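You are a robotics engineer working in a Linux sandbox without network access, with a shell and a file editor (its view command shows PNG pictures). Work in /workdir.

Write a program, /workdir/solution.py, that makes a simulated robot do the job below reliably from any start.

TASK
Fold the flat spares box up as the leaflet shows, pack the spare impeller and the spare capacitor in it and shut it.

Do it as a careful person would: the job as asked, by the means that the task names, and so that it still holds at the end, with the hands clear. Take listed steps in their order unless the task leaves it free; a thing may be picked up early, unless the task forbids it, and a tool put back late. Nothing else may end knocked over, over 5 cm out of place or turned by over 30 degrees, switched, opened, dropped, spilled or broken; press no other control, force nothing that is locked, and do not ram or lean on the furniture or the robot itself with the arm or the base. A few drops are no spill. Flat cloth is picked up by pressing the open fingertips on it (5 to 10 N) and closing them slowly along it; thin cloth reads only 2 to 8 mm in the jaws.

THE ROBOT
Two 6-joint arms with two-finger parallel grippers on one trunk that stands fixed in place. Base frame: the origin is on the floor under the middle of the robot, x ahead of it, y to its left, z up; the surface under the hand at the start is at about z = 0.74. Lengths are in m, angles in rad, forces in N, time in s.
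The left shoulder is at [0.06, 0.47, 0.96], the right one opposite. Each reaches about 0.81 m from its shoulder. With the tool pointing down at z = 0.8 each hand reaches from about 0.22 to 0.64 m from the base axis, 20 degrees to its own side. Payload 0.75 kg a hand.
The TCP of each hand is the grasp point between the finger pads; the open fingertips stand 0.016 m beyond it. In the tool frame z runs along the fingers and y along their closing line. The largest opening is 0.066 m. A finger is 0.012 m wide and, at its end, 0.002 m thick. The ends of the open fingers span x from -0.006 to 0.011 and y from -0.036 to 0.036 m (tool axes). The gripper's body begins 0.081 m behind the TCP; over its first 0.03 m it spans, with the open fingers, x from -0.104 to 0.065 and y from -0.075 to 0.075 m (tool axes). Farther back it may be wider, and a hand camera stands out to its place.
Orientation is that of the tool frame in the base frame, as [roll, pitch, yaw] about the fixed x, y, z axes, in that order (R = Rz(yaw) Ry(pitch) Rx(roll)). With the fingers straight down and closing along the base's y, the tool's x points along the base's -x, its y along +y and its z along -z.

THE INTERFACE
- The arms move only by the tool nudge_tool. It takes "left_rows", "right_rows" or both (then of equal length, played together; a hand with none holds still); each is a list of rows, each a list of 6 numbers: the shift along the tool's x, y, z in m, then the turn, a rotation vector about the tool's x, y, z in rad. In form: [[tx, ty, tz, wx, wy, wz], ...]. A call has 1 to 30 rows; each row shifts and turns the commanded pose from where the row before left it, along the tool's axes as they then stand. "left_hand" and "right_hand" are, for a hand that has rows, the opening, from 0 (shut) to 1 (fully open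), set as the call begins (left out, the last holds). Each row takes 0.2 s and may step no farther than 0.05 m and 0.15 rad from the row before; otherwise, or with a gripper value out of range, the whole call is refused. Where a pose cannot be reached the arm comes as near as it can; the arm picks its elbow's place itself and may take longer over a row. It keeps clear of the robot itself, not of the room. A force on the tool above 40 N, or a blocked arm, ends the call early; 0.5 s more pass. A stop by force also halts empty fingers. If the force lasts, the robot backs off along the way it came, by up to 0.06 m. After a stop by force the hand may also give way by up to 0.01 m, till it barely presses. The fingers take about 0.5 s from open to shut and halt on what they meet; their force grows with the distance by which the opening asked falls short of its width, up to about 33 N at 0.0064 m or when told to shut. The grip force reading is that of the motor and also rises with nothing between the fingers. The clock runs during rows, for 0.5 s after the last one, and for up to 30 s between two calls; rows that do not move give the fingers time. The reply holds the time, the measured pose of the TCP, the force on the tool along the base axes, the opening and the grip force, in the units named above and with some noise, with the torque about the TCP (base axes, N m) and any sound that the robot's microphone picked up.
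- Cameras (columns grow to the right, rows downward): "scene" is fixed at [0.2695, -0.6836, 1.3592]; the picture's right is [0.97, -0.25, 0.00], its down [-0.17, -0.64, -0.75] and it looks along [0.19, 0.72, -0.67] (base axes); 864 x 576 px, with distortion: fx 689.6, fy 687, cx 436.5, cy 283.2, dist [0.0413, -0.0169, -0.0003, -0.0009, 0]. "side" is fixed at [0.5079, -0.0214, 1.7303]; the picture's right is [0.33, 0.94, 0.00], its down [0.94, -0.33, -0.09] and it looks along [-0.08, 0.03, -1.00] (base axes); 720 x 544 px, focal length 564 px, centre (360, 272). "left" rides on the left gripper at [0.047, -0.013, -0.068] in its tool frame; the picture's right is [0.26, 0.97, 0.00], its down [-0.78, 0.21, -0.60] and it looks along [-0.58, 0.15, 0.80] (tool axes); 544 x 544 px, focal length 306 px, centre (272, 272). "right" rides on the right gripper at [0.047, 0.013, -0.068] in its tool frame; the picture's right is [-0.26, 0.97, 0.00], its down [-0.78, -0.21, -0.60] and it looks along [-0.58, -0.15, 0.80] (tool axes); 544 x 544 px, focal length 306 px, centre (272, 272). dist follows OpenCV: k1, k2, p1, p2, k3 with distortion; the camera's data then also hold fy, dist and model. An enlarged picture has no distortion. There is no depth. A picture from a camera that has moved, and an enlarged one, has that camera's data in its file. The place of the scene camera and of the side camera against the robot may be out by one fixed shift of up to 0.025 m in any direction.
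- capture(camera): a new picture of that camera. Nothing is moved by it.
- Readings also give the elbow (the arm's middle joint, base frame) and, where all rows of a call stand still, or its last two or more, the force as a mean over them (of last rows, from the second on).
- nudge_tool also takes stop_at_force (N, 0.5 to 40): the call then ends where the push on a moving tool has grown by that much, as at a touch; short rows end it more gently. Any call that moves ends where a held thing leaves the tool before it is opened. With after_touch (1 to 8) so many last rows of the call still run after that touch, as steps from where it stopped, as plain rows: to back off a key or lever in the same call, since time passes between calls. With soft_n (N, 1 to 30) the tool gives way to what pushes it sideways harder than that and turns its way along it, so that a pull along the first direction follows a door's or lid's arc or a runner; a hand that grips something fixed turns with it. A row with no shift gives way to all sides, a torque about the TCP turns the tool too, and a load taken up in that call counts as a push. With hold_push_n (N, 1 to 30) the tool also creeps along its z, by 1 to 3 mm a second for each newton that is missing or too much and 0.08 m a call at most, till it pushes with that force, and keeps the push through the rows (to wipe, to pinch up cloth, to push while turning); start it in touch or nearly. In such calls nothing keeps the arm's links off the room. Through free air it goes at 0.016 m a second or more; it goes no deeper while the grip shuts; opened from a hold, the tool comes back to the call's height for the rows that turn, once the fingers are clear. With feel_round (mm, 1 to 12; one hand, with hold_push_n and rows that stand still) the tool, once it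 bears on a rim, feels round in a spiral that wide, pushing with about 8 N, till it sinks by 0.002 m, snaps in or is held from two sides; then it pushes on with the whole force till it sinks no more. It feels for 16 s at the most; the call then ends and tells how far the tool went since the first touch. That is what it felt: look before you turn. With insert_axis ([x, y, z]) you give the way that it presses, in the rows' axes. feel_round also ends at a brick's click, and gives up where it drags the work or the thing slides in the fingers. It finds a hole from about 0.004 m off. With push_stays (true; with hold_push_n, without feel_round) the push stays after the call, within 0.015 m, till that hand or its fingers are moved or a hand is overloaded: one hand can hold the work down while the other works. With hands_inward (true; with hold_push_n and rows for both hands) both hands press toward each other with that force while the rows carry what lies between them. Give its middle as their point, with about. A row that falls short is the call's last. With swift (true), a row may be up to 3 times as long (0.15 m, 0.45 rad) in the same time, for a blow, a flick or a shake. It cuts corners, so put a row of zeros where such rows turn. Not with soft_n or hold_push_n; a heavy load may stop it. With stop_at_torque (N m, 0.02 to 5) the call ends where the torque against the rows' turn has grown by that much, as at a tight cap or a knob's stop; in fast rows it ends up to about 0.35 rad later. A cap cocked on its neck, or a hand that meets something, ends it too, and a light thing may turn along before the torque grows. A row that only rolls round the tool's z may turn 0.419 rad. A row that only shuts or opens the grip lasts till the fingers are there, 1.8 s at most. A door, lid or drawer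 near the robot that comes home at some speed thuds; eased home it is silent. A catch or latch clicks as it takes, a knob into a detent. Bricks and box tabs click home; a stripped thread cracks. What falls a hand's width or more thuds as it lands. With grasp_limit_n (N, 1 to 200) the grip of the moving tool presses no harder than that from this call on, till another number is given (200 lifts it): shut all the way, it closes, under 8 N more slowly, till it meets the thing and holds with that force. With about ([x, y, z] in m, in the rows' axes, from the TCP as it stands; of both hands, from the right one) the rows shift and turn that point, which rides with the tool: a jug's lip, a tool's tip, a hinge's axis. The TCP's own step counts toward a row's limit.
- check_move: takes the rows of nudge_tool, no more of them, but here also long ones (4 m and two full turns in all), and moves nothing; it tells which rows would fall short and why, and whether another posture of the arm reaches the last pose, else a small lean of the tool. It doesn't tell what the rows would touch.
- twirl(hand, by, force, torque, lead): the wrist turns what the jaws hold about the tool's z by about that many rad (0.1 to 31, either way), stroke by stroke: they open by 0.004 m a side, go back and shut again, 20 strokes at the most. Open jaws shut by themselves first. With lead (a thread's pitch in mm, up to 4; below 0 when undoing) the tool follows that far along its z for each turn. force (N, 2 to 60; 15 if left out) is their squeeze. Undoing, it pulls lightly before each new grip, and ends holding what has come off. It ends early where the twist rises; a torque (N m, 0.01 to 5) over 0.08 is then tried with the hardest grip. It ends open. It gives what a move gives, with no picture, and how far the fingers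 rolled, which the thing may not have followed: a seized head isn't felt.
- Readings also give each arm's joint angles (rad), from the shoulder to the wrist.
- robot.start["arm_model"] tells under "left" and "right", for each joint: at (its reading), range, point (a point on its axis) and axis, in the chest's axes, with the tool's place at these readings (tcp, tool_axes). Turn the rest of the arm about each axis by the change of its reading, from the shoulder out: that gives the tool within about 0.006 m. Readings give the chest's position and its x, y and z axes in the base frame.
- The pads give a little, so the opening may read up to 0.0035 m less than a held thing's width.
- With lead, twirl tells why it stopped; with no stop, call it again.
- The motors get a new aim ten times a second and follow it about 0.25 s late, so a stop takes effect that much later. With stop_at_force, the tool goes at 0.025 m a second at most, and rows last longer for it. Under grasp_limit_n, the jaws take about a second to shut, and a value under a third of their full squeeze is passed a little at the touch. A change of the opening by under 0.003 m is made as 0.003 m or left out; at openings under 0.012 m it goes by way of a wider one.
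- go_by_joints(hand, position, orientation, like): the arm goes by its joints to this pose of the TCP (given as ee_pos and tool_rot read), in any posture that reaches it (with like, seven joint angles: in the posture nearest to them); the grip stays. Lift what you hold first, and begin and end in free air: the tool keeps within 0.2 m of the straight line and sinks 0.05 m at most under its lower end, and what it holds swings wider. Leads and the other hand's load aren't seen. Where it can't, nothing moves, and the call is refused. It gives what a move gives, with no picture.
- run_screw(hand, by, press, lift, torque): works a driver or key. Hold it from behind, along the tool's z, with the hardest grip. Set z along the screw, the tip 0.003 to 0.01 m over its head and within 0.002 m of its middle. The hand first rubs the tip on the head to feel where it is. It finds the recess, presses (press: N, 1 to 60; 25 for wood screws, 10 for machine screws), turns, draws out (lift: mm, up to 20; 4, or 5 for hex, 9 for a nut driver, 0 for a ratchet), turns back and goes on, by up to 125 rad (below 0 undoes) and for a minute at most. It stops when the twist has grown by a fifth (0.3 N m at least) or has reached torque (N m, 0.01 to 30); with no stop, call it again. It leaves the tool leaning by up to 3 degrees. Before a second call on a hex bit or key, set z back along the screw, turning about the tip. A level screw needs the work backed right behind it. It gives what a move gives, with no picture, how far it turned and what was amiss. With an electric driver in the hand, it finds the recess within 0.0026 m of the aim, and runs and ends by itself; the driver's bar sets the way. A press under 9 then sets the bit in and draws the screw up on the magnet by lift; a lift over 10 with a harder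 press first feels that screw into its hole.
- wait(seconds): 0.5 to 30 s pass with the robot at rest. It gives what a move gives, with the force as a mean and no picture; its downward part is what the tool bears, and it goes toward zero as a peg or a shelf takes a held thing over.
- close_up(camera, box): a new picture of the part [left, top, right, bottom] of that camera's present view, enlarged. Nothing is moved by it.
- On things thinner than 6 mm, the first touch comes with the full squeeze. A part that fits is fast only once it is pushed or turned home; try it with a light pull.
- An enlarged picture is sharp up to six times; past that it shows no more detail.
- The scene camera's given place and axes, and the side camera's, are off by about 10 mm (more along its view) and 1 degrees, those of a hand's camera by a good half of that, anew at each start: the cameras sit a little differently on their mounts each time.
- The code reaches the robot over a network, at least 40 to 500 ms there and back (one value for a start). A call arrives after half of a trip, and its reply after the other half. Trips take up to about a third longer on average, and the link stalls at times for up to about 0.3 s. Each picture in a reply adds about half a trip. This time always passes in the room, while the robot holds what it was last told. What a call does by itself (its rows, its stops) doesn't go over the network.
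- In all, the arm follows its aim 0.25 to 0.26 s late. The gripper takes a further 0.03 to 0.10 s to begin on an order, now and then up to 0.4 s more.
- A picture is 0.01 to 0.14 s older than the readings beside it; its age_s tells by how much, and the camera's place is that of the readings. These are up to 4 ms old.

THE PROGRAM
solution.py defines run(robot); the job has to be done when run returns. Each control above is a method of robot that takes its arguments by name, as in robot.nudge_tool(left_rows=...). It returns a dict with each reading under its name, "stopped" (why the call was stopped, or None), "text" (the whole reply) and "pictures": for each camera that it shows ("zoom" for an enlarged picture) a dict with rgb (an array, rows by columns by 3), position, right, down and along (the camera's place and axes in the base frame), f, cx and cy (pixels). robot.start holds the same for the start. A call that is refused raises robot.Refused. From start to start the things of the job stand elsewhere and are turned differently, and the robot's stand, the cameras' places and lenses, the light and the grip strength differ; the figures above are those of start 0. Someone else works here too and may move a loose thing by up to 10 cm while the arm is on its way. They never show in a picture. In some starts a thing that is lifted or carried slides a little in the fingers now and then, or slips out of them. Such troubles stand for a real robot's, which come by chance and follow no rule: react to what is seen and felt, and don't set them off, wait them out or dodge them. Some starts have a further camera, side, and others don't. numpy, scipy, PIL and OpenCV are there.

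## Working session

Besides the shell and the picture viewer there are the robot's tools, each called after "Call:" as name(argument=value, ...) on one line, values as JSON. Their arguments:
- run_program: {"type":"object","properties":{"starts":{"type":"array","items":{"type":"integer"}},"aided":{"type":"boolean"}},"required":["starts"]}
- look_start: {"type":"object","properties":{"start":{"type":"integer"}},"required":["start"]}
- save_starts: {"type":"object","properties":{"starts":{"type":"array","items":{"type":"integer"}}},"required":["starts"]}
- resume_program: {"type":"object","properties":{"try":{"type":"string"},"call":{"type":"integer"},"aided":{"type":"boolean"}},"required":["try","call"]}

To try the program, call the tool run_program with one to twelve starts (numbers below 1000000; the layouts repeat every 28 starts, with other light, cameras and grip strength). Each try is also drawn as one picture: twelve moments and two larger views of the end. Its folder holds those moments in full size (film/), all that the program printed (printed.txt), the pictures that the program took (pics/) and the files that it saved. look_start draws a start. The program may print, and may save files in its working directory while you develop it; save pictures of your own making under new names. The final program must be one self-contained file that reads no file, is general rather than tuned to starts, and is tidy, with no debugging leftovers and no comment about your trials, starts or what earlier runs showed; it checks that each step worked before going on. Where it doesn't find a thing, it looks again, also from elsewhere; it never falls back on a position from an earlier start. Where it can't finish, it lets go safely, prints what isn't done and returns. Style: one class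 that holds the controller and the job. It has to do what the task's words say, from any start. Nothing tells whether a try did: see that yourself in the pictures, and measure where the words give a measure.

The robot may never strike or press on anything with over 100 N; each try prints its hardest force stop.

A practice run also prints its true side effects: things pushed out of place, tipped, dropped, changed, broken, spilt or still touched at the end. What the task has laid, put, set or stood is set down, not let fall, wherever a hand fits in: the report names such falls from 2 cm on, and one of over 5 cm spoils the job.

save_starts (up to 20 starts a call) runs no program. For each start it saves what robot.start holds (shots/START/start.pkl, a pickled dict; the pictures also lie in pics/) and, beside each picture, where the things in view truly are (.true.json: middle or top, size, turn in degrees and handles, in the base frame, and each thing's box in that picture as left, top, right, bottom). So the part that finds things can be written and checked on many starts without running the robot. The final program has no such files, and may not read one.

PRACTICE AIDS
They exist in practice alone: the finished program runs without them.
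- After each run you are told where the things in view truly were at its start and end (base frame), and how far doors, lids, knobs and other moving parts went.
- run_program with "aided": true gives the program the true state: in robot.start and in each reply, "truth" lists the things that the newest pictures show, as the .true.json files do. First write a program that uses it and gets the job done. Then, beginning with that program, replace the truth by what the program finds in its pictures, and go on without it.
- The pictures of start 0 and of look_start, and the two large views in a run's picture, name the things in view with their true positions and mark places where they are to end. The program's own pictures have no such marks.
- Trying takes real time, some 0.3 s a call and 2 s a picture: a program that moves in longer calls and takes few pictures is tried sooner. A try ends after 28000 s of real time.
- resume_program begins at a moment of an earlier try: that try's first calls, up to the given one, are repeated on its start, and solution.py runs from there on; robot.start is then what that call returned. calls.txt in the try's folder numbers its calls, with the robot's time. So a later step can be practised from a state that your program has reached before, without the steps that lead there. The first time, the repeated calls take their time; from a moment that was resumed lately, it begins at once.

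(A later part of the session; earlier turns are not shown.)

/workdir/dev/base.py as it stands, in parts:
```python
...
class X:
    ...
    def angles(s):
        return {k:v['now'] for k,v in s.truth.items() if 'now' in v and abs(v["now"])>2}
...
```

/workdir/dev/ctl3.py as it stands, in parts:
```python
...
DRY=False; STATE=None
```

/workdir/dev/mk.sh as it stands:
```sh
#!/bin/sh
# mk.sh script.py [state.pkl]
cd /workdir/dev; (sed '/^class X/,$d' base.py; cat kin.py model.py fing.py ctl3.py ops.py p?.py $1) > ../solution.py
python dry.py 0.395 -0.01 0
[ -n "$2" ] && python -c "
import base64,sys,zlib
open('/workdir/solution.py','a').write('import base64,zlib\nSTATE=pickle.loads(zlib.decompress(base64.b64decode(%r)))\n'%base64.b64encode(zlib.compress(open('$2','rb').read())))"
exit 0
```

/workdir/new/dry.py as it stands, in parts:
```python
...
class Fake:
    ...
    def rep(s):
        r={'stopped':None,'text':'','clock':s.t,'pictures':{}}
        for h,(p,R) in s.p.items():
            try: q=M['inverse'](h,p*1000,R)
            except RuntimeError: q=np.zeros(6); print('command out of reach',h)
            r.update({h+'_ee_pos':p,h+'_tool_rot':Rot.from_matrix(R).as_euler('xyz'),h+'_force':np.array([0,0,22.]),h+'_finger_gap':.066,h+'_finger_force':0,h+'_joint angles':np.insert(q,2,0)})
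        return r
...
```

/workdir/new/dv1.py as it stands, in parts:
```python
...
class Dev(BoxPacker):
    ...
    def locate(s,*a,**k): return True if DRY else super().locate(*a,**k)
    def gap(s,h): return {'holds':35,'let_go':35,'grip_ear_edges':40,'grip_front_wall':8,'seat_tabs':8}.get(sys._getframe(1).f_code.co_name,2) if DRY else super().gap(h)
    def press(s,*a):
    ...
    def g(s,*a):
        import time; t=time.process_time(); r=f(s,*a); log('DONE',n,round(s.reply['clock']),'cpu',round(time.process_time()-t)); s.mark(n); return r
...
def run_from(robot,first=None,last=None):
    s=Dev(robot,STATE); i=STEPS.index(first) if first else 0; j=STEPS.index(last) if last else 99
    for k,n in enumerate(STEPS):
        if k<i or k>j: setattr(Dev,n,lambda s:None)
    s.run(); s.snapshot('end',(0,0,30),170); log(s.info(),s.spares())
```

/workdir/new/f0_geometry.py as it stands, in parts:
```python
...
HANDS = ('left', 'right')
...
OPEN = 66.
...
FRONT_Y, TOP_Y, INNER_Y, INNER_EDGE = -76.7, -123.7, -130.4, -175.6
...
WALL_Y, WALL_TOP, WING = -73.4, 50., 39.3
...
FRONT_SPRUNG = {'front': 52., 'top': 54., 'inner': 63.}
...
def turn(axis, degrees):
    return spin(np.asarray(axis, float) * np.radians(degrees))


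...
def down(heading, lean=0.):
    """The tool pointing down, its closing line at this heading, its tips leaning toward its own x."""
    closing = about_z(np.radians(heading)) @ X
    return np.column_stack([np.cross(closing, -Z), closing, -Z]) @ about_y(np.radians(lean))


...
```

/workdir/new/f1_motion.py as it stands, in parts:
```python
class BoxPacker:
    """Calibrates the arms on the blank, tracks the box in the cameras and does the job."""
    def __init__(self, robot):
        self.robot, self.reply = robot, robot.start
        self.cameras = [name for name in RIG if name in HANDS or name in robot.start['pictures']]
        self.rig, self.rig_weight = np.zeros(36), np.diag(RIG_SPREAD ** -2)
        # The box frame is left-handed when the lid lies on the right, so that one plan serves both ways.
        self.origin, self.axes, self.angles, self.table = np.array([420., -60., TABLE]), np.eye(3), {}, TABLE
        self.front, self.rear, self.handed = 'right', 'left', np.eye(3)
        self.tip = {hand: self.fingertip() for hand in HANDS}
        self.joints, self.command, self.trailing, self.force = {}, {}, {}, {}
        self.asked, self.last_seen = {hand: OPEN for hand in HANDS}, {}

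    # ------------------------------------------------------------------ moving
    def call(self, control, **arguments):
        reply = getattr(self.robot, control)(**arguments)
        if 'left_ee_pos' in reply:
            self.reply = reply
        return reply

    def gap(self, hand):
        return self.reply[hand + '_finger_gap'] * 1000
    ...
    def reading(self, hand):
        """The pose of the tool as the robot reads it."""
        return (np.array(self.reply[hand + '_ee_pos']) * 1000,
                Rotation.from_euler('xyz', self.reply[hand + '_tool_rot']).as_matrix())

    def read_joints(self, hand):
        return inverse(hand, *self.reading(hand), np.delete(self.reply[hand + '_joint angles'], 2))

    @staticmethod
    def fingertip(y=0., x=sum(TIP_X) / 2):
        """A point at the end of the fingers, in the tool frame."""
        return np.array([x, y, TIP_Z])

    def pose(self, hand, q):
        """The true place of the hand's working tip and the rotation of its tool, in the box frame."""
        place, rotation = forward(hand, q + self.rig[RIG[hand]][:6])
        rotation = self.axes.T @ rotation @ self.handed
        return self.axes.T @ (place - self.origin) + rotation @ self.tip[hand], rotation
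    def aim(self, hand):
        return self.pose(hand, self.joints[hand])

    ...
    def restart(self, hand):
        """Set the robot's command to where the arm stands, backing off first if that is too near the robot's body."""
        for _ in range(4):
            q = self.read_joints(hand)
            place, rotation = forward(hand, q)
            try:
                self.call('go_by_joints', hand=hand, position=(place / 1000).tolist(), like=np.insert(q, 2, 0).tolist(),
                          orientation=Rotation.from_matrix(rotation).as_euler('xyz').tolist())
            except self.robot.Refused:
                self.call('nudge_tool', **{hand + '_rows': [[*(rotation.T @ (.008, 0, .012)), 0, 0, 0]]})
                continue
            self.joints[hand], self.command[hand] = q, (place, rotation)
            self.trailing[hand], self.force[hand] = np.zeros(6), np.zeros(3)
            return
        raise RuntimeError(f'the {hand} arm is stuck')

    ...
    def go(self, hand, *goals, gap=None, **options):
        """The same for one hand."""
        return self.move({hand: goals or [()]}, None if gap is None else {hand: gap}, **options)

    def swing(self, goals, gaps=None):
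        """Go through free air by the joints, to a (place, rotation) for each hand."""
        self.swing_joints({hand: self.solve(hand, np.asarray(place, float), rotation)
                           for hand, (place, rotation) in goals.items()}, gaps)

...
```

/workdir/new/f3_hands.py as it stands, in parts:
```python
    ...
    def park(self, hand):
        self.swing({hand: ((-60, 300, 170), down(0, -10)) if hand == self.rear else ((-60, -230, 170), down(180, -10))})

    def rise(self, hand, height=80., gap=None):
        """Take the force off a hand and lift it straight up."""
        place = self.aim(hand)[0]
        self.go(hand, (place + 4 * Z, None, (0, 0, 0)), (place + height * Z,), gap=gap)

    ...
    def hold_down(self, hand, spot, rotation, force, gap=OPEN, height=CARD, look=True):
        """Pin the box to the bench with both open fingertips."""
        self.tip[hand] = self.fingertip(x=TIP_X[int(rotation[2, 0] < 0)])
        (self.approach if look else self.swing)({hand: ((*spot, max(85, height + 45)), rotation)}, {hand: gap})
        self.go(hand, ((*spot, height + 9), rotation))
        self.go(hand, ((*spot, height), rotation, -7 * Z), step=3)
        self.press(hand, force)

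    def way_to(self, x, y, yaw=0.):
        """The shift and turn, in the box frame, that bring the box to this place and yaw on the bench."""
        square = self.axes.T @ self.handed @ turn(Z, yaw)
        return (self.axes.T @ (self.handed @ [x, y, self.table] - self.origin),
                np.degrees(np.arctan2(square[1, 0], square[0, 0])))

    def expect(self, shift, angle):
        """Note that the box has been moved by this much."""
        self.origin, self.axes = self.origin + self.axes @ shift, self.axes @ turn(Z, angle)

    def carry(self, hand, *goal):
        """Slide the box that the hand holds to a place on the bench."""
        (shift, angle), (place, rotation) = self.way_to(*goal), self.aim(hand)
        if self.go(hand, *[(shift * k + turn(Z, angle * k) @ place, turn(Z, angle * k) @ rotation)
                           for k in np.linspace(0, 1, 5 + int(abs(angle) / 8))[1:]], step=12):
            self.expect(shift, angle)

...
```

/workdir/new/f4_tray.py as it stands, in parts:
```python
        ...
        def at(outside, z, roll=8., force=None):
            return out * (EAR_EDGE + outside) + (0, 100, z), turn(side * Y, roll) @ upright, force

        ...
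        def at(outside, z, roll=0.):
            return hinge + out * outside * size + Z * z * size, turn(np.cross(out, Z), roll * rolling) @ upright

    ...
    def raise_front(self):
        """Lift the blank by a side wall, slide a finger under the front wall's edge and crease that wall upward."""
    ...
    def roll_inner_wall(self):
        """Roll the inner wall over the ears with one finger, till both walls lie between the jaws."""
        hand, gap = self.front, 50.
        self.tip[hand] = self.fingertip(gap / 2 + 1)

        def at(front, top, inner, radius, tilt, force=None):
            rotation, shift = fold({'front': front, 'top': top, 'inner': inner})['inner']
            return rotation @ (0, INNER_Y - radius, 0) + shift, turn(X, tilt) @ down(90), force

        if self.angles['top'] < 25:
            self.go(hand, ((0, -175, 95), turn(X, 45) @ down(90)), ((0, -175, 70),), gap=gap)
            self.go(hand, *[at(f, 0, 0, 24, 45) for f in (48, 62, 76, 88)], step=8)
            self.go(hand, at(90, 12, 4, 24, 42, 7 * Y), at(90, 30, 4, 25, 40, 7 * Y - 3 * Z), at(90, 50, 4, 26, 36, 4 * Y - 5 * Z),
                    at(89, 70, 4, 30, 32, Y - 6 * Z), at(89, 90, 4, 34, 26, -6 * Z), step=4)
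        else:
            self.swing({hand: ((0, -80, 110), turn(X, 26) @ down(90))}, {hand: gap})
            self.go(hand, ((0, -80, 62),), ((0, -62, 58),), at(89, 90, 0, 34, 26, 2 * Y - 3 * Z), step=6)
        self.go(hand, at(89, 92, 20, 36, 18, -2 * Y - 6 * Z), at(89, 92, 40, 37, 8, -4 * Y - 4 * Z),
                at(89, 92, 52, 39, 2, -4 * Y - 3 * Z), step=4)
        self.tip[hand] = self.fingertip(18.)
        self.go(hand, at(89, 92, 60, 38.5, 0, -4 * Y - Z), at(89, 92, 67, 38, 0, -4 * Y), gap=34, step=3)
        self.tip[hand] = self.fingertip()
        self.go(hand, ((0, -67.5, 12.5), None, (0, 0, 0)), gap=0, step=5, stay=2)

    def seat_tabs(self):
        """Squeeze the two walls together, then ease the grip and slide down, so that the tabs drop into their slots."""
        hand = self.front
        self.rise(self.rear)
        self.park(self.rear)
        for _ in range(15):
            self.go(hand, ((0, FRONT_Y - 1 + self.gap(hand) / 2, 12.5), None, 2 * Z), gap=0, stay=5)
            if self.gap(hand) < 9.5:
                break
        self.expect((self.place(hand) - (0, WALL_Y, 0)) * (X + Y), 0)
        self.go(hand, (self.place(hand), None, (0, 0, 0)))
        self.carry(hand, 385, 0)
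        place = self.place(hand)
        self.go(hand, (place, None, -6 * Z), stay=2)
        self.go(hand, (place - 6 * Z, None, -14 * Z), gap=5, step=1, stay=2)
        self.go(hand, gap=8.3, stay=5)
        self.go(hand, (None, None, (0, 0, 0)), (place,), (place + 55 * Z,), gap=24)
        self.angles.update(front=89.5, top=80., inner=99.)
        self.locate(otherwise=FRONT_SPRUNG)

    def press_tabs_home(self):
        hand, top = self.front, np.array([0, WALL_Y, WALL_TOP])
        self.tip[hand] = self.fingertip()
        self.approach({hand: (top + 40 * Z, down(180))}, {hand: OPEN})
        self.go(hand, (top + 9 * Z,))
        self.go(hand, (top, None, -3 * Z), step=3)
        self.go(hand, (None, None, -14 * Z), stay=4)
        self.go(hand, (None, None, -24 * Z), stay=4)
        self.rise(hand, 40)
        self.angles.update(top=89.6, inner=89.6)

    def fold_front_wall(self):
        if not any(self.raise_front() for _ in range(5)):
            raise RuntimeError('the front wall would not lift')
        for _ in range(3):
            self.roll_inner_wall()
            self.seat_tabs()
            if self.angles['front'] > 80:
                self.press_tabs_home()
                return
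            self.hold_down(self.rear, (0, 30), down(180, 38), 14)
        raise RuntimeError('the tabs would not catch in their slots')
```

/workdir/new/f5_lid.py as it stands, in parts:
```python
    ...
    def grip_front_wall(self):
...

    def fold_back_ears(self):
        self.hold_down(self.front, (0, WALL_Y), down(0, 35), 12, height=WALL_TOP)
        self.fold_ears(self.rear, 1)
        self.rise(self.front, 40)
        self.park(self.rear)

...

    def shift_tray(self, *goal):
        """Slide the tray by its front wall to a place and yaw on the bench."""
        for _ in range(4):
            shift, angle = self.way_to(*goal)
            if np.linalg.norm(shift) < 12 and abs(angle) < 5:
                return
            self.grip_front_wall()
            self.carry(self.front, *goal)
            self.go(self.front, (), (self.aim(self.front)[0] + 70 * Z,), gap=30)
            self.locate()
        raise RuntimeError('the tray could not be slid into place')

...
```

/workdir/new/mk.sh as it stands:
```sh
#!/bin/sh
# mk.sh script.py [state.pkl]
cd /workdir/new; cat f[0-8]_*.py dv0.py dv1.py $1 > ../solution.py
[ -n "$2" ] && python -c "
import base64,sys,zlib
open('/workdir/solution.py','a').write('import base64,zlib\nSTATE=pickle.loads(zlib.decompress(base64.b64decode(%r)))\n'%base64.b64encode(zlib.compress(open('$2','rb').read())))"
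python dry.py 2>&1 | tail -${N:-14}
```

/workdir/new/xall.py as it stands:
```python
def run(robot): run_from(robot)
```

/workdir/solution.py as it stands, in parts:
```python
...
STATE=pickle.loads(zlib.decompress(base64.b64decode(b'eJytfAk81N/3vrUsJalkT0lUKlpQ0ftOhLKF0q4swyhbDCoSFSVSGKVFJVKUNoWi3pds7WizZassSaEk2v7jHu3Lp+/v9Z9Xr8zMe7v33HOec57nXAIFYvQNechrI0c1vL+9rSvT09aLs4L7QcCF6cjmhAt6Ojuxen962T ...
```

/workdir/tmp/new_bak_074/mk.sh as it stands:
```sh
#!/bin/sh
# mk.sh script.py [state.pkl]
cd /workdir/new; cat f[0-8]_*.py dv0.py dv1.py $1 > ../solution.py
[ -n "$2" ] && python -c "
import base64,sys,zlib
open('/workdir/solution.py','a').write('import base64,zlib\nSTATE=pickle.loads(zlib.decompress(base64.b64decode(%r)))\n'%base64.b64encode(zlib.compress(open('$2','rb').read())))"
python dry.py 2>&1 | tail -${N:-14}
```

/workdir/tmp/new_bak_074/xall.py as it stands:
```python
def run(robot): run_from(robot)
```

```bash
cd /workdir/new; python - <<'EOF'
s=open('f4_tray.py').read()
old=s[s.index("        if self.angles['top'] < 25:"):s.index("    def press_tabs_home")]
new='''        self.go(hand, ((0, -175, 95), turn(X, 45) @ down(90)), ((0, -175, 70),), gap=gap)
        self.go(hand, *[at(f, 0, 0, 24, 45) for f in (48, 62, 76, 88)], step=8)
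        self.go(hand, at(90, 12, 4, 24, 42, 7 * Y), at(90, 30, 4, 25, 40, 7 * Y - 3 * Z), at(90, 50, 4, 26, 36, 4 * Y - 5 * Z),
                at(89, 70, 4, 30, 32, Y - 6 * Z), at(89, 90, 4, 34, 26, -6 * Z), step=4)
        self.go(hand, at(89, 92, 20, 36, 18, -2 * Y - 6 * Z), at(89, 92, 40, 37, 8, -4 * Y - 4 * Z),
                at(89, 92, 52, 39, 2, -4 * Y - 3 * Z), step=4)
        self.tip[hand] = self.fingertip(18.)
        self.go(hand, at(89, 92, 60, 38.5, 0, -4 * Y - Z), at(89, 92, 67, 38, 0, -4 * Y), gap=34, step=3)

    def gather_walls(self):
        """Catch walls that have sprung back: one finger stands the front wall up, the other folds the inner wall down."""
        hand = self.front
        for y, z, tilt, gap in ((-150, 90, 45, 50), (-130, 24, 45, 50), (-77, 24, 45, 50), (-77, 24, 14, 46),
                                (-77, 24, 3, 39), (-77, 19, 0, 33), (-78, 15, 0, 26)):
            self.tip[hand] = self.fingertip(-gap / 2)
            self.go(hand, ((0, y, z), turn(X, tilt) @ down(90)), gap=gap, step=7)

    def squeeze_walls(self):
        """Pinch the two walls together; easing the jaws between tries frees the tabs, which scrape the bottom."""
        hand, gap = self.front, self.gap(self.front)
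        for _ in range(16):
            self.go(hand, ((0, FRONT_Y - 1 + gap / 2, 12.5), None, 2 * Z), gap=0, stay=7)
            gap = self.gap(hand)
            if not 9.5 < gap < 30:
                break
            self.go(hand, gap=gap + 7, stay=1)
        return 6 < gap <= 9.5

    def seat_tabs(self):
        """Slide the jaws lightly down the squeezed walls, which drags the tabs into their slots with a click."""
        hand, self.sounds = self.front, ''
        self.tip[hand] = self.fingertip()
        self.go(hand, ((0, -67.5, 12.5), None, (0, 0, 0)), gap=0, step=5, stay=2)
        self.rise(self.rear)
        self.park(self.rear)
        for _ in range(4):
            if 'click' in self.sounds or not self.squeeze_walls():
                break
            place = self.aim(hand)[0]
            self.go(hand, (None, None, -4 * Z), stay=2)
            self.go(hand, gap=0, stay=4, grasp_limit_n=3)
            self.go(hand, (place - 3 * Z, None, -6 * Z), step=1, stay=3)
            self.go(hand, (), (), (place + 2 * Z, None, (0, 0, 0)), gap=15, grasp_limit_n=200)
        self.expect((self.place(hand) - (0, WALL_Y, 0)) * Y, 0)
        self.go(hand, ((0, -80, 15), None, (0, 0, 0)), (), ((0, -80, 80),), gap=OPEN, step=12)
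        self.angles.update(front=89.5, top=82., inner=98.)
        self.locate(otherwise=FRONT_SPRUNG)

'''
s=s.replace(old,new)
old=s[s.index("        for _ in range(3):\n            self.roll_inner_wall()"):]
new='''        for _ in range(4):
            (self.roll_inner_wall if self.angles['top'] < 20 else self.gather_walls)()
            self.seat_tabs()
            if self.angles['front'] > 80:
                self.press_tabs_home()
                return
            self.hold_down(self.rear, (0, 30), down(180, 38), 14)
        raise RuntimeError('the tabs would not catch in their slots')
'''
s=s.replace(old,new)
open('f4_tray.py','w').write(s)

s=open('f1_motion.py').read()
s=s.replace("""        self.asked, self.last_seen = {hand: OPEN for hand in HANDS}, {}
""","""        self.asked, self.last_seen, self.sounds = {hand: OPEN for hand in HANDS}, {}, ''
""")
s=s.replace("""            self.reply = reply
        return reply
""","""            self.reply = reply
            self.sounds += ' '.join(re.findall(r'heard:(.*)', reply['text']))
        return reply
""")
open('f1_motion.py','w').write(s)

s=open('f5_lid.py').read()
old=s[s.index("    def shift_tray(self"):s.index("    @staticmethod\n    def behind_lid")]
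s=s.replace(old,'')
s=s.replace('''    def fold_back_ears(self):
''','''    def shift_tray(self, *goal, tolerance=12):
        """Slide the tray by its front wall to a place and yaw on the bench."""
        for tries in range(5):
            shift, angle = self.way_to(*goal)
            if max(np.linalg.norm(shift), 2.4 * abs(angle)) < tolerance + 2 * tries:
                return
            self.grip_front_wall()
            self.carry(self.front, *goal)
            self.go(self.front, (), (self.aim(self.front)[0] + 70 * Z,), gap=30)
            self.locate()
        raise RuntimeError('the tray could not be slid into place')

    def fold_back_ears(self):
        self.shift_tray(385, 0, tolerance=7)
''')
open('f5_lid.py','w').write(s)
EOF
sed -i "s/'seat_tabs':8/'squeeze_walls':8/" dv1.py
cat > x11.py <<'EOF'
def run(robot):
    f=BoxPacker.squeeze_walls; n=[0]
    def sq(s):
        n[0]+=1
        return False if n[0]==1 and not DRY else f(s)
    Dev.squeeze_walls=sq
    run_from(robot,'fold_front_wall','fold_back_ears')
EOF
cat > x12.py <<'EOF'
def run(robot):
    s=Dev(robot,STATE); s.angles.update(FRONT_SPRUNG); s.hold_down(s.rear, (0, 30), down(180, 38), 14); s.tip[s.front]=s.fingertip(); s.swing({s.front:((0,-80,80),down(90))}); s.gather_walls(); s.seat_tabs()
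EOF
./mk.sh x12.py ../runs/077_start18/state_fold_front_ears.pkl; ./mk.sh x11.py ../runs/077_start18/state_fold_front_ears.pkl; grep -h "heard" ../runs/07[2-7]*/log.txt | sort | uniq -c
```

```text
   !! approach:3 l.cam-rail=12 r.rail-cam=12
   !! gather_wall:6 r.rail-cam=11 l.cam-rail=12
   !! gather_wall:6 r.rail-cam=4 l.cam-rail=5
   !! gather_wall:6 r.rail-cam=5 l.cam-rail=8
   !! seat_tabs:4 r.rail-cam=5 l.cam-rail=7
   !! rise:3 r.rail-cam=3 l.cam-rail=3
time 73
   !! roll_inner_:16 r.rail-cam=9 l.cam-rail=10
   !! seat_tabs:4 r.rail-cam=5 l.cam-rail=7
   !! rise:3 r.rail-cam=3 l.cam-rail=3
DONE fold_front_wall 109 cpu 1
   !! fold_ear:22 r.cam-brk=3 l.brk-cam=6
   !! fold_ear:25 r.cam-brk=3 l.brk-cam=6
   !! fold_ear:22 l.reach=13
DONE fold_back_ears 169 cpu 1
The box is folded, packed and shut.
|  @385,-16,742 1 0 rel 0,-16 imp@452,-366,752/33/0 cap@476,394,752/84/0
time 177
     27    TEXT ['heard: click, click']
      1    TEXT ['heard: thud']
```

```bash
cd /workdir/new; N=30 ./mk.sh xall.py | head -12; for st in 8 10 13 15 2 3 6; do echo $st; ./mk.sh x11.py ../runs/077_start$st/state_fold_front_ears.pkl | grep fold_ear; done;  grep -n "^fold_ear" ../runs/077_start8/log.txt | tail -10 | cut -c1-130
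```

```text
DONE make_room 157 cpu 0
DONE fold_sides 253 cpu 1
DONE fold_front_ears 295 cpu 0
DONE fold_front_wall 405 cpu 1
   !! fold_ear:22 l.reach=13
DONE fold_back_ears 465 cpu 1
   !! overfold:15 l.rail-flap=8
   !! overfold:14 l.cam-('wing', 1)=7
   !! overfold:15 l.cam-('wing', 1)=8 l.rail-flap=8
DONE fold_wings_and_flap 599 cpu 2
   !! push_back_w:11 l.cam-flap=3
DONE raise_back_wall 629 cpu 0
8
   !! fold_ear:22 r.cam-brk=9 l.brk-cam=12
   !! fold_ear:25 r.cam-brk=7 l.brk-cam=9
   !! fold_ear:22 l.reach=13
10
   !! fold_ear:25 r.cam-brk=13 l.brk-cam=13
   !! fold_ear:22 l.reach=13
13
   !! fold_ear:22 l.reach=13
15
   !! fold_ear:22 r.reach=13
2
   !! fold_ear:22 r.cam-brk=11 l.brk-cam=14
   !! fold_ear:25 r.cam-brk=10 l.brk-cam=10
   !! fold_ear:22 l.reach=13
3
   !! fold_ear:22 l.reach=14
6
   !! fold_ear:22 r.reach=13
180:fold_ear:21 l -109,108,32 e0,1,-3 F0,-1,4 g1.9/33 | rear-=-21
181:fold_ear:22 l -82,41,33 e2,2,-2 F6,-7,-2 g1.8/33 | rear-=158 side-=89 @389,-1,742 -1 1 rel 4,5
182:fold_ear:25 l -57,75,33 e3,3,-2 F6,-8,-5 g1.8/32 | rear-=92 @389,-1,742 0 1 rel 4,5
183:fold_ear:27 l -58,75,92 e2,3,2 F-1,2,-5 g25.8/0 | 
185:fold_ear:19 l 109,110,85 e0,3,0 F-15,12,-1 g47.9/0 | 
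186:fold_ear:20 l 110,109,35 e1,2,0 F2,-1,2 g47.9/0 | 
187:fold_ear:21 l 110,109,31 e1,2,-4 F9,-7,7 g1.8/33 | rear+=-21 @389,-1,741 0 0 rel 3,2
188:fold_ear:22 l 81,39,32 e-3,0,-3 F-17,15,2 g1.8/34 | rear+=158 @388,0,742 0 0 rel 2,3
189:fold_ear:25 l 58,73,33 e-2,0,-2 F12,-14,-4 g1.8/33 | rear+=93 @389,0,742 0 0 rel 3,3
190:fold_ear:27 l 62,74,91 e1,2,1 F-2,1,-5 g25.8/0 | rear+=91
```

```bash
cd /workdir/new; ./mk.sh x11.py ../runs/077_start18/state_fold_front_ears.pkl >/dev/null
```

```text
(no output)
```

Call:
resume_program(try="077_start18", call=216, aided=true)

```text
start 18: the program ran to its end; ended at 571 s after 109 calls; force stops 0; side effects: none; picture: runs/081_start18/film.png
truly, at the start (base frame, m): flat spares box middle [0.453, -0.005, 0.741], turned 5.0 degrees; spare impeller middle [0.452, -0.366, 0.752], turned 33.0 degrees; flat spares box inside top [0.452, -0.003, 0.743], turned 5.0 degrees; spare capacitor middle [0.416, 0.372, 0.752], turned 90.0 degrees; flat spares box left front ear middle [0.343, -0.118, 0.741], turned to -0.0 degrees (shut 90.0, open 0.0); flat spares box inner wall middle [0.467, -0.158, 0.741], turned to 0.0 degrees (shut 90.0, open 0.0); flat spares box wall top middle [0.464, -0.132, 0.741], turned to -0.0 degrees (shut 90.0, open 0.0); flat spares box front wall middle [0.462, -0.105, 0.741], turned to -0.0 degrees (shut 90.0, open 0.0); flat spares box left back ear middle [0.324, 0.083, 0.741], turned to 0.0 degrees (shut 90.0, open 0.0); flat spares box left lid wing middle [0.325, 0.182, 0.741], turned to 0.0 degrees (shut 90.0, open 0.0); flat spares box back wall middle [0.443, 0.095, 0.741], turned to -0.0 degrees (shut 90.0, open 0.0); flat spares box lid middle [0.435, 0.189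, 0.741], turned to 0.0 degrees (shut 90.0, open 0.0); flat spares box left side middle [0.333, -0.016, 0.741], turned to 0.0 degrees (shut 90.0, open 0.0); flat spares box lid flap middle [0.426, 0.279, 0.741], turned to 0.0 degrees (shut 90.0, open 0.0); flat spares box right front ear middle [0.582, -0.096, 0.741], turned to -0.0 degrees (shut 90.0, open 0.0); flat spares box right lid wing middle [0.544, 0.202, 0.741], turned to 0.0 degrees (shut 90.0, open 0.0)
truly, at the end (base frame, m): flat spares box middle [0.383, 0.009, 0.742], turned 0.0 degrees; spare impeller middle [0.452, -0.366, 0.752], turned 33.0 degrees; flat spares box inside top [0.383, 0.01, 0.743], turned 0.0 degrees; spare capacitor middle [0.476, 0.394, 0.752], turned 84.0 degrees; flat spares box lid flap middle [0.382, 0.294, 0.742], turned to 0.1 degrees (shut 90.0, open 0.0); flat spares box left lid wing middle [0.273, 0.206, 0.742], turned to 0.4 degrees (shut 90.0, open 0.0); flat spares box lid middle [0.383, 0.204, 0.741], turned to 0.2 degrees (shut 90.0, open 0.0); flat spares box right lid wing middle [0.492, 0.207, 0.742], turned to 0.4 degrees (shut 90.0, open 0.0); flat spares box wall top middle [0.384, -0.103, 0.776], turned to 54.3 degrees (shut 90.0, open 0.0); flat spares box inner wall middle [0.383, -0.081, 0.787], turned to 65.0 degrees (shut 90.0, open 0.0); flat spares box back wall middle [0.383, 0.109, 0.742], turned to -0.3 degrees (shut 90.0, open 0.0); flat spares box left back ear middle [0.313, 0.081, 0.765], turned to 90.9 degrees (shut 90.0, open 0.0); flat spares box front wall middle [0.383, -0.086, 0.757], turned to 41.1 degrees (shut 90.0, open 0.0); flat spares box left front ear middle [0.316, -0.066, 0.765], turned to 87.4 degrees (shut 90.0, open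 0.0); flat spares box right back ear middle [0.453, 0.082, 0.765], turned to 88.8 degrees (shut 90.0, open 0.0); flat spares box right front ear middle [0.45, -0.066, 0.765], turned to 87.2 degrees (shut 90.0, open 0.0)
truly, parts that move: flat spares box left front ear turns from 90 (shut) to 0 (open) degrees: -0 at the start, -0 to 93.4 on the way, 87.4 at the end; flat spares box inner wall turns from 90 (shut) to 0 (open) degrees: 0 at the start, 0 to 111.7 on the way, 65 at the end; flat spares box wall top turns from 90 (shut) to 0 (open) degrees: -0 at the start, -0 to 98.6 on the way, 54.3 at the end; flat spares box front wall turns from 90 (shut) to 0 (open) degrees: -0 at the start, -0 to 90.7 on the way, 41.1 at the end; flat spares box left back ear turns from 90 (shut) to 0 (open) degrees: 0 at the start, -27.9 to 159.7 on the way, 90.9 at the end; flat spares box left lid wing turns from 90 (shut) to 0 (open) degrees: 0 at the start, 0 to 0.5 on the way, 0.4 at the end; flat spares box back wall turns from 90 (shut) to 0 (open) degrees: -0 at the start, -1 to 1.8 on the way, -0.3 at the end; flat spares box lid turns from 90 (shut) to 0 (open) degrees: 0 at the start, -0.2 to 1.6 on the way, 0.2 at the end
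The box is folded, packed and shut.
```

```bash
cd /workdir; sed -n '/roll_inner_:16/,/fold_ear:19/p' runs/081_start18/log.txt | cut -c1-160
```

```text
roll_inner_:16 r 3,-54,17 e3,1,3 F10,15,-3 g34.8/3 | inner=56 ear+=91 @389,-15,741 2 0 rel -3,-1
seat_tabs:4 r 3,-71,18 e3,-4,5 F-7,-10,11 g19.2/33 | ear-=90 inner=72 top=89 @389,-16,741 2 0 rel -3,-2
rise:3 l -2,29,84 e2,1,1 F1,-1,-4 g65.8/0 | inner=81 top=84 front=89 @390,-13,741 2 0 rel -2,1
seat_tabs:16 r 2,-81,81 e2,-1,1 F-1,-1,-5 g66.0/0 | inner=109 top=70 @390,-8,742 2 0 rel -2,0
  see seat_tabs:18 253 ok 283/292 47/47 226/227 234/240 moved 0,-1 err 2,-1 0.3 ear-=95(90) ear+=94(90) top=82(70) inner=98(109) |  @390,-8,742 2 0 rel -2,1
  see seat_tabs:18 253 ok 348/356 12/63 139/200 214/258 moved 0,-1 err 2,-1 0.3 ear-=95(90) ear+=94(90) front=31(90) top=57(70) inner=70(109) | 
  see approach:4 258 ok 283/292 195/197 248/256 221/241 moved 0,0 err 2,-1 0.4 ear-=95(90) ear+=94(90) top=82(70) inner=98(109) | 
press_tabs_:4 r 0,-74,58 e0,0,-1 F1,2,4 g66.0/0 | 
press_tabs_:5 r 0,-74,52 e0,0,2 F0,-1,12 g66.0/0 | 
press_tabs_:6 r 0,-73,52 e0,0,2 F4,4,23 g66.0/0 |  @390,-8,741 2 0 rel -2,1
press_tabs_:7 r 0,-73,52 e0,0,2 F6,7,32 g66.0/0 |  @390,-7,741 2 0 rel -2,2
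rise:3 r 1,-73,90 e1,0,0 F-1,-1,-5 g66.0/0 |  @390,-8,742 2 0 rel -2,1
DONE fold_front_wall 489 cpu 2
MARK fold_front_wall 263
  see approach:4 268 ok 281/290 44/50 230/232 221/239 moved 0,-1 err 2,-1 0.4 ear-=95(90) ear+=94(90) top=90(70) inner=90(108) | 
grip_front_:5 r 1,-75,21 e1,-2,-1 F2,2,2 g44.0/0 | 
grip_front_:6 r 1,-75,20 e1,-2,-2 F-4,-3,7 g8.2/33 | inner=112 @390,-10,742 2 0 rel -2,-1
carry:3 r -8,-65,21 e1,-1,-1 F-8,-10,2 g8.0/33 |  @382,0,742 1 0 rel -10,9
shift_tray:8 r 1,-73,94 e1,1,2 F-1,-1,-6 g30.4/2 | inner=76 top=63 front=84 ear+=89 @383,-13,795 0 12 rel -2,-13
  see shift_tray:9 276 FAIL 81/296 0/62 48/237 101/233 moved 0,0 err 2,13 0.0 ear-=95(89) ear+=94(89) front=90(84) top=90(63) inner=90(76) | 
  see shift_tray:9 280 FAIL 88/294 1/66 75/275 152/285 moved 0,0 err 2,13 0.0 ear-=95(89) ear+=94(89) front=90(84) top=90(63) inner=90(76) |  @383,-13,796 0 12 
shift_tray:9 l -65,288,170 e-4,3,0 F1,-1,-1 g65.8/0 | inner=65 top=52 front=52 @383,-2,741 0 0 rel -2,-2
shift_tray:9 r 1,-73,134 e1,0,4 F-1,-3,-4 g29.8/0 | 
  see shift_tray:9 286 ok 206/206 42/95 312/320 171/278 moved 0,-4 err 2,-2 0.1 ear-=95(89) ear+=94(89) front=90(52) top=90(52) inner=90(65) |  @383,-2,741 0 0 
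  see approach:4 291 ok 207/207 70/116 141/176 158/252 moved 0,0 err 2,-2 0.2 ear-=95(89) ear+=94(89) front=91(52) top=90(52) inner=90(65) | 
hold_down:4 r 3,-76,59 e3,-3,0 F2,1,4 g65.8/0 | 
hold_down:5 r 1,-76,49 e1,-3,-1 F1,-2,12 g65.6/0 | top=56
press:6 r 1,-76,49 e1,-3,-1 F-1,-2,15 g65.6/0 | 
fold_ear:19 l -109,109,84 e0,1,-1 F1,-2,3 g47.8/0 | 
```

```bash
cd /workdir/new; python - <<'EOF'
s=open('f4_tray.py').read()
s=s.replace("        hand, self.sounds = self.front, ''\n","        hand = self.front\n")
old=s[s.index("    def fold_front_wall(self):"):]
new='''    def fold_front_wall(self):
        """A wall whose tabs are jammed beside their slots looks the same as one that has caught, so listen for the click."""
        if not any(self.raise_front() for _ in range(5)):
            raise RuntimeError('the front wall would not lift')
        self.sounds = ''
        for attempt in range(4):
            if attempt:
                self.hold_down(self.rear, (0, 30), down(180, 38), 14)
            (self.roll_inner_wall if self.angles['top'] < 20 else self.gather_walls)()
            self.seat_tabs()
            if self.angles['front'] > 80:
                self.press_tabs_home()
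                if 'click' in self.sounds:
                    return
        raise RuntimeError('the tabs would not catch in their slots')
'''
s=s.replace(old,new)
open('f4_tray.py','w').write(s)
EOF
python - <<'EOF'
s=open('/workdir/new/dry.py').read()
s=s.replace("r={'stopped':None,'text':'',","r={'stopped':None,'text':'heard: click' if s.t%7<1 else '',")
open('/workdir/new/dry.py','w').write(s)
EOF
cat > x11.py <<'EOF'
def run(robot):
    f=BoxPacker.seat_tabs; g=BoxPacker.squeeze_walls; n=[0]
    def seat(s):
        n[0]+=1
        if n[0]>1 or DRY: return f(s)
        h=s.front; s.tip[h]=s.fingertip(); s.rise(s.rear); s.park(s.rear)
        s.go(h, ((0, -80, 15), None, (0, 0, 0)), (), ((0, -80, 80),), gap=OPEN, step=12)
        s.angles.update(front=89.5, top=82., inner=98.); s.locate(otherwise=FRONT_SPRUNG)
    Dev.seat_tabs=seat
    Dev.squeeze_walls=lambda s: g(s) and (DRY or n[0]>2)
    run_from(robot,'fold_front_wall','fold_back_ears')
EOF
./mk.sh x11.py ../runs/077_start18/state_fold_front_ears.pkl
```

```text
   TEXT ['heard: click']
   !! roll_inner_:16 r.rail-cam=9 l.cam-rail=10
   !! seat_tabs:4 r.rail-cam=5 l.cam-rail=7
   !! rise:3 r.rail-cam=3 l.cam-rail=3
   TEXT ['heard: click']
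DONE fold_front_wall 75 cpu 1
   TEXT ['heard: click']
   !! fold_ear:22 r.cam-brk=3 l.brk-cam=6
   !! fold_ear:25 r.cam-brk=3 l.brk-cam=6
   !! fold_ear:22 l.reach=13
DONE fold_back_ears 135 cpu 1
The box is folded, packed and shut.
|  @385,-16,742 1 0 rel 0,-16 imp@452,-366,752/33/0 cap@476,394,752/84/0
time 142
```

Call:
resume_program(try="077_start18", call=216, aided=true)

```text
start 18: the program ran to its end; ended at 691 s after 170 calls; force stops 0; side effects: none; picture: runs/082_start18/film.png
truly, at the start (base frame, m): flat spares box middle [0.453, -0.005, 0.741], turned 5.0 degrees; spare impeller middle [0.452, -0.366, 0.752], turned 33.0 degrees; flat spares box inside top [0.452, -0.003, 0.743], turned 5.0 degrees; spare capacitor middle [0.416, 0.372, 0.752], turned 90.0 degrees; flat spares box left front ear middle [0.343, -0.118, 0.741], turned to -0.0 degrees (shut 90.0, open 0.0); flat spares box inner wall middle [0.467, -0.158, 0.741], turned to 0.0 degrees (shut 90.0, open 0.0); flat spares box wall top middle [0.464, -0.132, 0.741], turned to -0.0 degrees (shut 90.0, open 0.0); flat spares box front wall middle [0.462, -0.105, 0.741], turned to -0.0 degrees (shut 90.0, open 0.0); flat spares box left back ear middle [0.324, 0.083, 0.741], turned to 0.0 degrees (shut 90.0, open 0.0); flat spares box left lid wing middle [0.325, 0.182, 0.741], turned to 0.0 degrees (shut 90.0, open 0.0); flat spares box back wall middle [0.443, 0.095, 0.741], turned to -0.0 degrees (shut 90.0, open 0.0); flat spares box lid middle [0.435, 0.189, 0.741], turned to 0.0 degrees (shut 90.0, open 0.0); flat spares box left side middle [0.333, -0.016, 0.741], turned to 0.0 degrees (shut 90.0, open 0.0); flat spares box lid flap middle [0.426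, 0.279, 0.741], turned to 0.0 degrees (shut 90.0, open 0.0); flat spares box right front ear middle [0.582, -0.096, 0.741], turned to -0.0 degrees (shut 90.0, open 0.0); flat spares box right lid wing middle [0.544, 0.202, 0.741], turned to 0.0 degrees (shut 90.0, open 0.0)
truly, at the end (base frame, m): flat spares box middle [0.383, 0.004, 0.742], turned 1.0 degrees; spare impeller middle [0.452, -0.366, 0.752], turned 33.0 degrees; flat spares box inside top [0.383, 0.005, 0.743], turned 1.0 degrees; spare capacitor middle [0.476, 0.394, 0.752], turned 84.0 degrees; flat spares box lid flap middle [0.379, 0.289, 0.742], turned to 0.1 degrees (shut 90.0, open 0.0); flat spares box lid middle [0.38, 0.199, 0.741], turned to 0.2 degrees (shut 90.0, open 0.0); flat spares box left lid wing middle [0.27, 0.2, 0.742], turned to 0.4 degrees (shut 90.0, open 0.0); flat spares box right lid wing middle [0.49, 0.203, 0.742], turned to 0.4 degrees (shut 90.0, open 0.0); flat spares box wall top middle [0.384, -0.07, 0.789], turned to 88.4 degrees (shut 90.0, open 0.0); flat spares box back wall middle [0.381, 0.104, 0.742], turned to -0.3 degrees (shut 90.0, open 0.0); flat spares box left back ear middle [0.311, 0.075, 0.765], turned to 90.7 degrees (shut 90.0, open 0.0); flat spares box left front ear middle [0.316, -0.071, 0.765], turned to 89.6 degrees (shut 90.0, open 0.0); flat spares box front wall middle [0.384, -0.073, 0.765], turned to 89.4 degrees (shut 90.0, open 0.0); flat spares box inner wall middle [0.384, -0.066, 0.766], turned to 90.7 degrees (shut 90.0, open 0.0); flat spares box right back ear middle [0.452, 0.078, 0.765], turned to 89.6 degrees (shut 90.0, open 0.0); flat spares box right front ear middle [0.451, -0.069, 0.765], turned to 89.6 degrees (shut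 90.0, open 0.0)
truly, parts that move: flat spares box left front ear turns from 90 (shut) to 0 (open) degrees: -0 at the start, -0 to 92.7 on the way, 89.6 at the end; flat spares box inner wall turns from 90 (shut) to 0 (open) degrees: 0 at the start, 0 to 110 on the way, 90.7 at the end; flat spares box wall top turns from 90 (shut) to 0 (open) degrees: -0 at the start, -0 to 98.6 on the way, 88.4 at the end; flat spares box front wall turns from 90 (shut) to 0 (open) degrees: -0 at the start, -0 to 90.6 on the way, 89.4 at the end; flat spares box left back ear turns from 90 (shut) to 0 (open) degrees: 0 at the start, -27.9 to 159.3 on the way, 90.7 at the end; flat spares box left lid wing turns from 90 (shut) to 0 (open) degrees: 0 at the start, 0 to 0.5 on the way, 0.4 at the end; flat spares box back wall turns from 90 (shut) to 0 (open) degrees: -0 at the start, -0.8 to 1.7 on the way, -0.3 at the end; flat spares box lid turns from 90 (shut) to 0 (open) degrees: 0 at the start, -0.1 to 1.5 on the way, 0.2 at the end
The box is folded, packed and shut.
```

```bash
cd /workdir; sed -n '/roll_inner_:16/,/fold_ear:19/p' runs/082_start18/log.txt | cut -c1-160
```

```text
roll_inner_:16 r 3,-54,16 e3,1,3 F11,15,-5 g34.8/3 | inner=55 ear+=90
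rise:3 l -4,27,82 e0,1,-1 F-2,0,-5 g65.8/0 | ear-=90 inner=46 top=96 front=88 @391,-23,742 2 0 rel -2,-11
seat:4 r 2,-81,81 e2,-1,1 F-1,-1,-5 g65.8/0 | inner=26 top=56 front=52 @391,-19,742 2 0 rel -2,-7
  see seat:5 252 ok 240/290 17/46 147/153 218/237 moved 1,-8 err 3,-1 0.4 ear-=95(90) ear+=94(89) front=93(52) top=82(56) inner=98(26) |  @391,-19,742 2 0 rel -
  see seat:5 252 ok 275/288 89/92 148/148 225/290 moved 1,-8 err 3,-1 0.4 ear-=95(90) ear+=94(89) front=53(52) top=46(56) inner=36(26) | 
  see approach:4 258 ok 57/61 91/91 141/143 180/258 moved 0,0 err 3,-2 0.4 ear-=95(90) ear+=94(89) top=46(56) inner=35(26) |  @391,-19,742 2 0 rel -3,2
hold_down:4 l 0,31,12 e0,1,0 F-6,8,4 g65.8/0 | 
hold_down:5 l 0,31,4 e0,1,1 F-9,10,13 g65.8/0 |  @391,-20,741 2 0 rel -3,1
press:6 l 0,29,4 e0,-1,1 F-2,5,16 g65.8/0 |  @392,-21,741 2 0 rel -2,0
gather_wall:6 r 0,-151,88 e0,-1,-2 F6,4,-2 g49.8/0 | 
gather_wall:6 r 2,-131,25 e2,-1,1 F-6,-4,4 g49.8/0 | 
gather_wall:6 r 5,-81,24 e5,-4,0 F-8,-10,6 g50.0/1 | top=58 front=84
gather_wall:6 r 3,-79,26 e3,-2,2 F-7,-10,4 g46.2/1 | inner=33 top=78 front=90
STOP stopped in row 2 (right hand): the held thing left the tool; the commanded pose is now the measured one
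gather_wall:6 r 3,-80,25 e3,-3,1 F-5,-11,5 g37.8/2 | inner=38 top=91
gather_wall:6 r 3,-80,25 e3,-3,1 F-5,-11,5 g37.8/2 | 
gather_wall:6 r 3,-79,22 e3,-2,3 F-9,-13,7 g32.0/5 | inner=43 top=96
STOP stopped in row 1 (right hand): the held thing left the tool; the commanded pose is now the measured one
gather_wall:6 r 3,-77,18 e3,1,3 F-6,-9,5 g26.0/2 | inner=53 @394,-19,741 3 0 rel 0,2
gather_wall:6 r 3,-77,18 e3,1,3 F-6,-9,5 g26.0/2 | 
seat_tabs:4 r 3,-66,18 e3,1,6 F6,6,12 g20.0/30 | inner=63 front=89 @394,-18,741 3 0 rel 0,3
rise:3 l 3,30,86 e1,0,2 F2,-2,-4 g65.8/0 | 
squeeze_wal:4 r 4,-67,18 e4,1,6 F6,7,6 g18.8/27 | inner=70 top=91
squeeze_wal:8 r 3,-67,18 e3,1,5 F0,0,1 g26.2/1 | inner=63 @394,-21,741 2 0 rel 0,0
squeeze_wal:4 r 3,-68,18 e3,1,6 F6,5,3 g18.0/28 | inner=77 top=87 @394,-19,741 2 0 rel 0,2
squeeze_wal:8 r 3,-68,18 e3,0,6 F3,4,0 g24.2/4 | inner=69 @394,-21,742 2 0 rel 0,0
squeeze_wal:4 r 3,-68,19 e3,1,6 F0,-2,-1 g15.2/27 | inner=89 top=79 @394,-18,742 2 0 rel 0,3
squeeze_wal:8 r 3,-69,18 e3,0,6 F8,9,0 g20.8/2 | inner=78 top=83 @394,-20,741 2 0 rel 0,1
squeeze_wal:4 r 3,-69,19 e3,1,7 F6,6,0 g14.2/26 | inner=94 top=76 @394,-18,742 2 0 rel 0,3
squeeze_wal:8 r 3,-69,20 e3,1,7 F3,3,-2 g20.6/3 | inner=83 top=78 @394,-20,742 2 0 rel 0,1
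squeeze_wal:4 r 3,-70,20 e3,1,7 F-1,-1,0 g8.2/33 | inner=109 top=71 @394,-16,742 2 0 rel 0,5
seat_tabs:16 r 2,-80,81 e2,0,1 F-2,-1,-5 g66.0/0 | inner=58 top=57 front=52 @394,-23,742 2 0 rel 0,-6
  see seat_tabs:18 292 ok 266/287 9/47 146/152 221/237 moved 2,-7 err 2,-1 0.5 ear-=95(89) ear+=94(89) front=92(52) top=82(57) inner=98(58) |  @394,-23,742 2 0 
  see seat_tabs:18 292 ok 309/315 89/89 146/147 222/256 moved 2,-7 err 2,-1 0.6 ear-=95(89) ear+=94(89) front=53(52) top=56(57) inner=58(58) | 
  see approach:4 298 ok 48/51 89/89 141/143 177/228 moved 0,-1 err 2,-1 0.6 ear-=95(89) ear+=94(89) |  @394,-23,742 2 0 rel -2,2
hold_down:4 l 1,30,13 e1,0,1 F-6,8,4 g65.8/0 | 
hold_down:5 l 0,30,4 e0,0,1 F-7,8,12 g65.8/0 |  @394,-23,741 2 0 rel -2,2
press:6 l 0,29,4 e0,-1,1 F-10,12,17 g65.8/0 |  @394,-24,741 2 0 rel -2,1
gather_wall:6 r -1,-150,88 e-1,0,-2 F5,3,-1 g50.0/0 |  @395,-24,741 2 0 rel -1,0
gather_wall:6 r 2,-130,24 e2,0,0 F-7,-4,3 g50.0/0 |  @395,-25,741 2 0 rel -1,-1
gather_wall:6 r 3,-81,23 e3,-4,-1 F-7,-9,6 g50.2/1 | front=83
gather_wall:6 r 2,-81,22 e2,-4,-2 F-6,-10,1 g44.6/3 | inner=61 top=61 front=87
STOP stopped in row 2 (right hand): the held thing left the tool; the commanded pose is now the measured one
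gather_wall:6 r 2,-82,22 e2,-5,-2 F-6,-11,1 g39.0/2 | inner=68 top=68 front=85 @395,-25,742 2 0 rel -1,-1
gather_wall:6 r 2,-82,22 e2,-5,-2 F-6,-11,1 g39.0/2 | 
gather_wall:6 r 3,-79,21 e3,-2,2 F-3,-8,6 g31.6/2 | inner=72 top=71 front=90 @396,-25,741 2 0 rel 0,-1
STOP stopped in row 1 (right hand): the held thing left the tool; the commanded pose is now the measured one
gather_wall:6 r 1,-79,14 e1,-1,-1 F-7,-10,2 g26.4/1 | inner=80 top=77 front=88 @396,-24,741 2 0 rel 0,0
gather_wall:6 r 1,-79,14 e1,-1,-1 F-7,-10,2 g26.4/1 | 
seat_tabs:4 r 3,-72,13 e3,-5,1 F0,-2,12 g8.2/31 | inner=110 top=70 front=90 @397,-23,741 2 0 rel 1,1
rise:3 l 2,29,85 e0,1,1 F-2,1,-5 g65.8/0 | 
squeeze_wal:4 r 2,-73,13 e2,1,1 F8,9,-4 g8.2/31 |  @396,-23,742 2 0 rel 0,1
seat_tabs:11 r 0,-73,13 e0,0,1 F4,5,-2 g8.2/30 |  @395,-23,742 2 0 rel -1,1
seat_tabs:12 r 0,-73,13 e0,0,1 F3,4,-3 g9.0/4 |  @395,-24,742 2 0 rel -1,0
   TEXT ['heard: click, click']
seat_tabs:13 r -1,-75,8 e-1,-1,-2 F1,1,9 g9.2/4 | inner=100 top=81 @395,-25,742 2 0 rel -1,-1
seat_tabs:14 r -3,-76,12 e-3,-3,-3 F-1,0,-4 g15.2/0 |  @394,-27,742 1 0 rel -2,-2
seat_tabs:16 r 0,-79,80 e0,1,0 F-1,-1,-6 g66.0/0 |  @394,-27,742 1 0 rel -2,0
  see seat_tabs:18 328 ok 293/294 46/46 226/234 235/241 moved 0,-1 err 2,-1 0.1 ear-=95(90) ear+=94(90) |  @394,-27,742 1 0 rel -2,1
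  see seat_tabs:18 328 ok 228/309 13/77 229/236 223/263 moved -1,-1 err 2,-1 0.1 ear-=95(90) ear+=94(90) front=83(90) top=56(80) inner=53(99) | 
  see approach:4 333 ok 288/296 196/197 257/257 220/241 moved 0,0 err 2,0 0.1 ear-=95(90) ear+=94(90) |  @394,-27,742 1 0 rel -2,0
press_tabs_:4 r -1,-74,58 e-1,0,-1 F2,1,3 g66.0/0 | 
press_tabs_:5 r -1,-73,51 e-1,1,1 F1,0,11 g65.6/0 |  @395,-26,741 2 0 rel -1,1
press_tabs_:6 r -1,-72,50 e-1,1,0 F2,1,18 g65.6/0 | inner=92 top=87
press_tabs_:7 r -1,-72,50 e-1,1,0 F3,1,28 g65.6/0 | inner=90 top=89
rise:3 r 0,-72,91 e0,1,1 F-1,-2,-6 g66.0/0 |  @395,-26,742 2 0 rel -1,1
DONE fold_front_wall 613 cpu 5
MARK fold_front_wall 338
  see approach:4 343 ok 282/289 48/56 230/233 223/238 moved 1,0 err 2,-1 1.0 ear-=95(90) ear+=94(90) |  @395,-26,742 2 0 rel -2,1
grip_front_:5 r -1,-74,21 e-1,-1,-1 F0,1,3 g44.0/0 | 
grip_front_:6 r -1,-74,20 e-1,-1,-2 F-3,-2,7 g8.4/32 |  @395,-27,742 1 0 rel -2,0
carry:3 r -13,-46,21 e-1,0,-1 F-8,-9,2 g8.4/33 |  @383,0,742 1 0 rel -13,28
shift_tray:8 r 0,-71,94 e0,2,2 F-1,-1,-5 g30.4/0 |  @383,0,742 1 0 rel -2,0
  see shift_tray:9 351 ok 291/291 44/46 226/226 213/231 moved 0,-1 err 2,-1 1.0 ear-=95(90) ear+=94(90) |  @383,0,742 1 0 rel -2,1
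  see approach:4 356 ok 288/292 96/96 212/228 253/259 moved -1,0 err 2,-1 1.0 ear-=95(90) ear+=94(90) | 
hold_down:4 r 1,-75,58 e1,-2,-1 F3,1,4 g66.0/0 | 
hold_down:5 r -1,-75,49 e-1,-2,-1 F1,0,11 g66.0/0 | 
press:6 r -1,-76,49 e-1,-2,-1 F-4,-5,17 g66.0/0 |  @383,0,741 1 0 rel -2,1
fold_ear:19 l -107,105,84 e1,-2,-1 F-5,9,0 g47.8/0 | 
```

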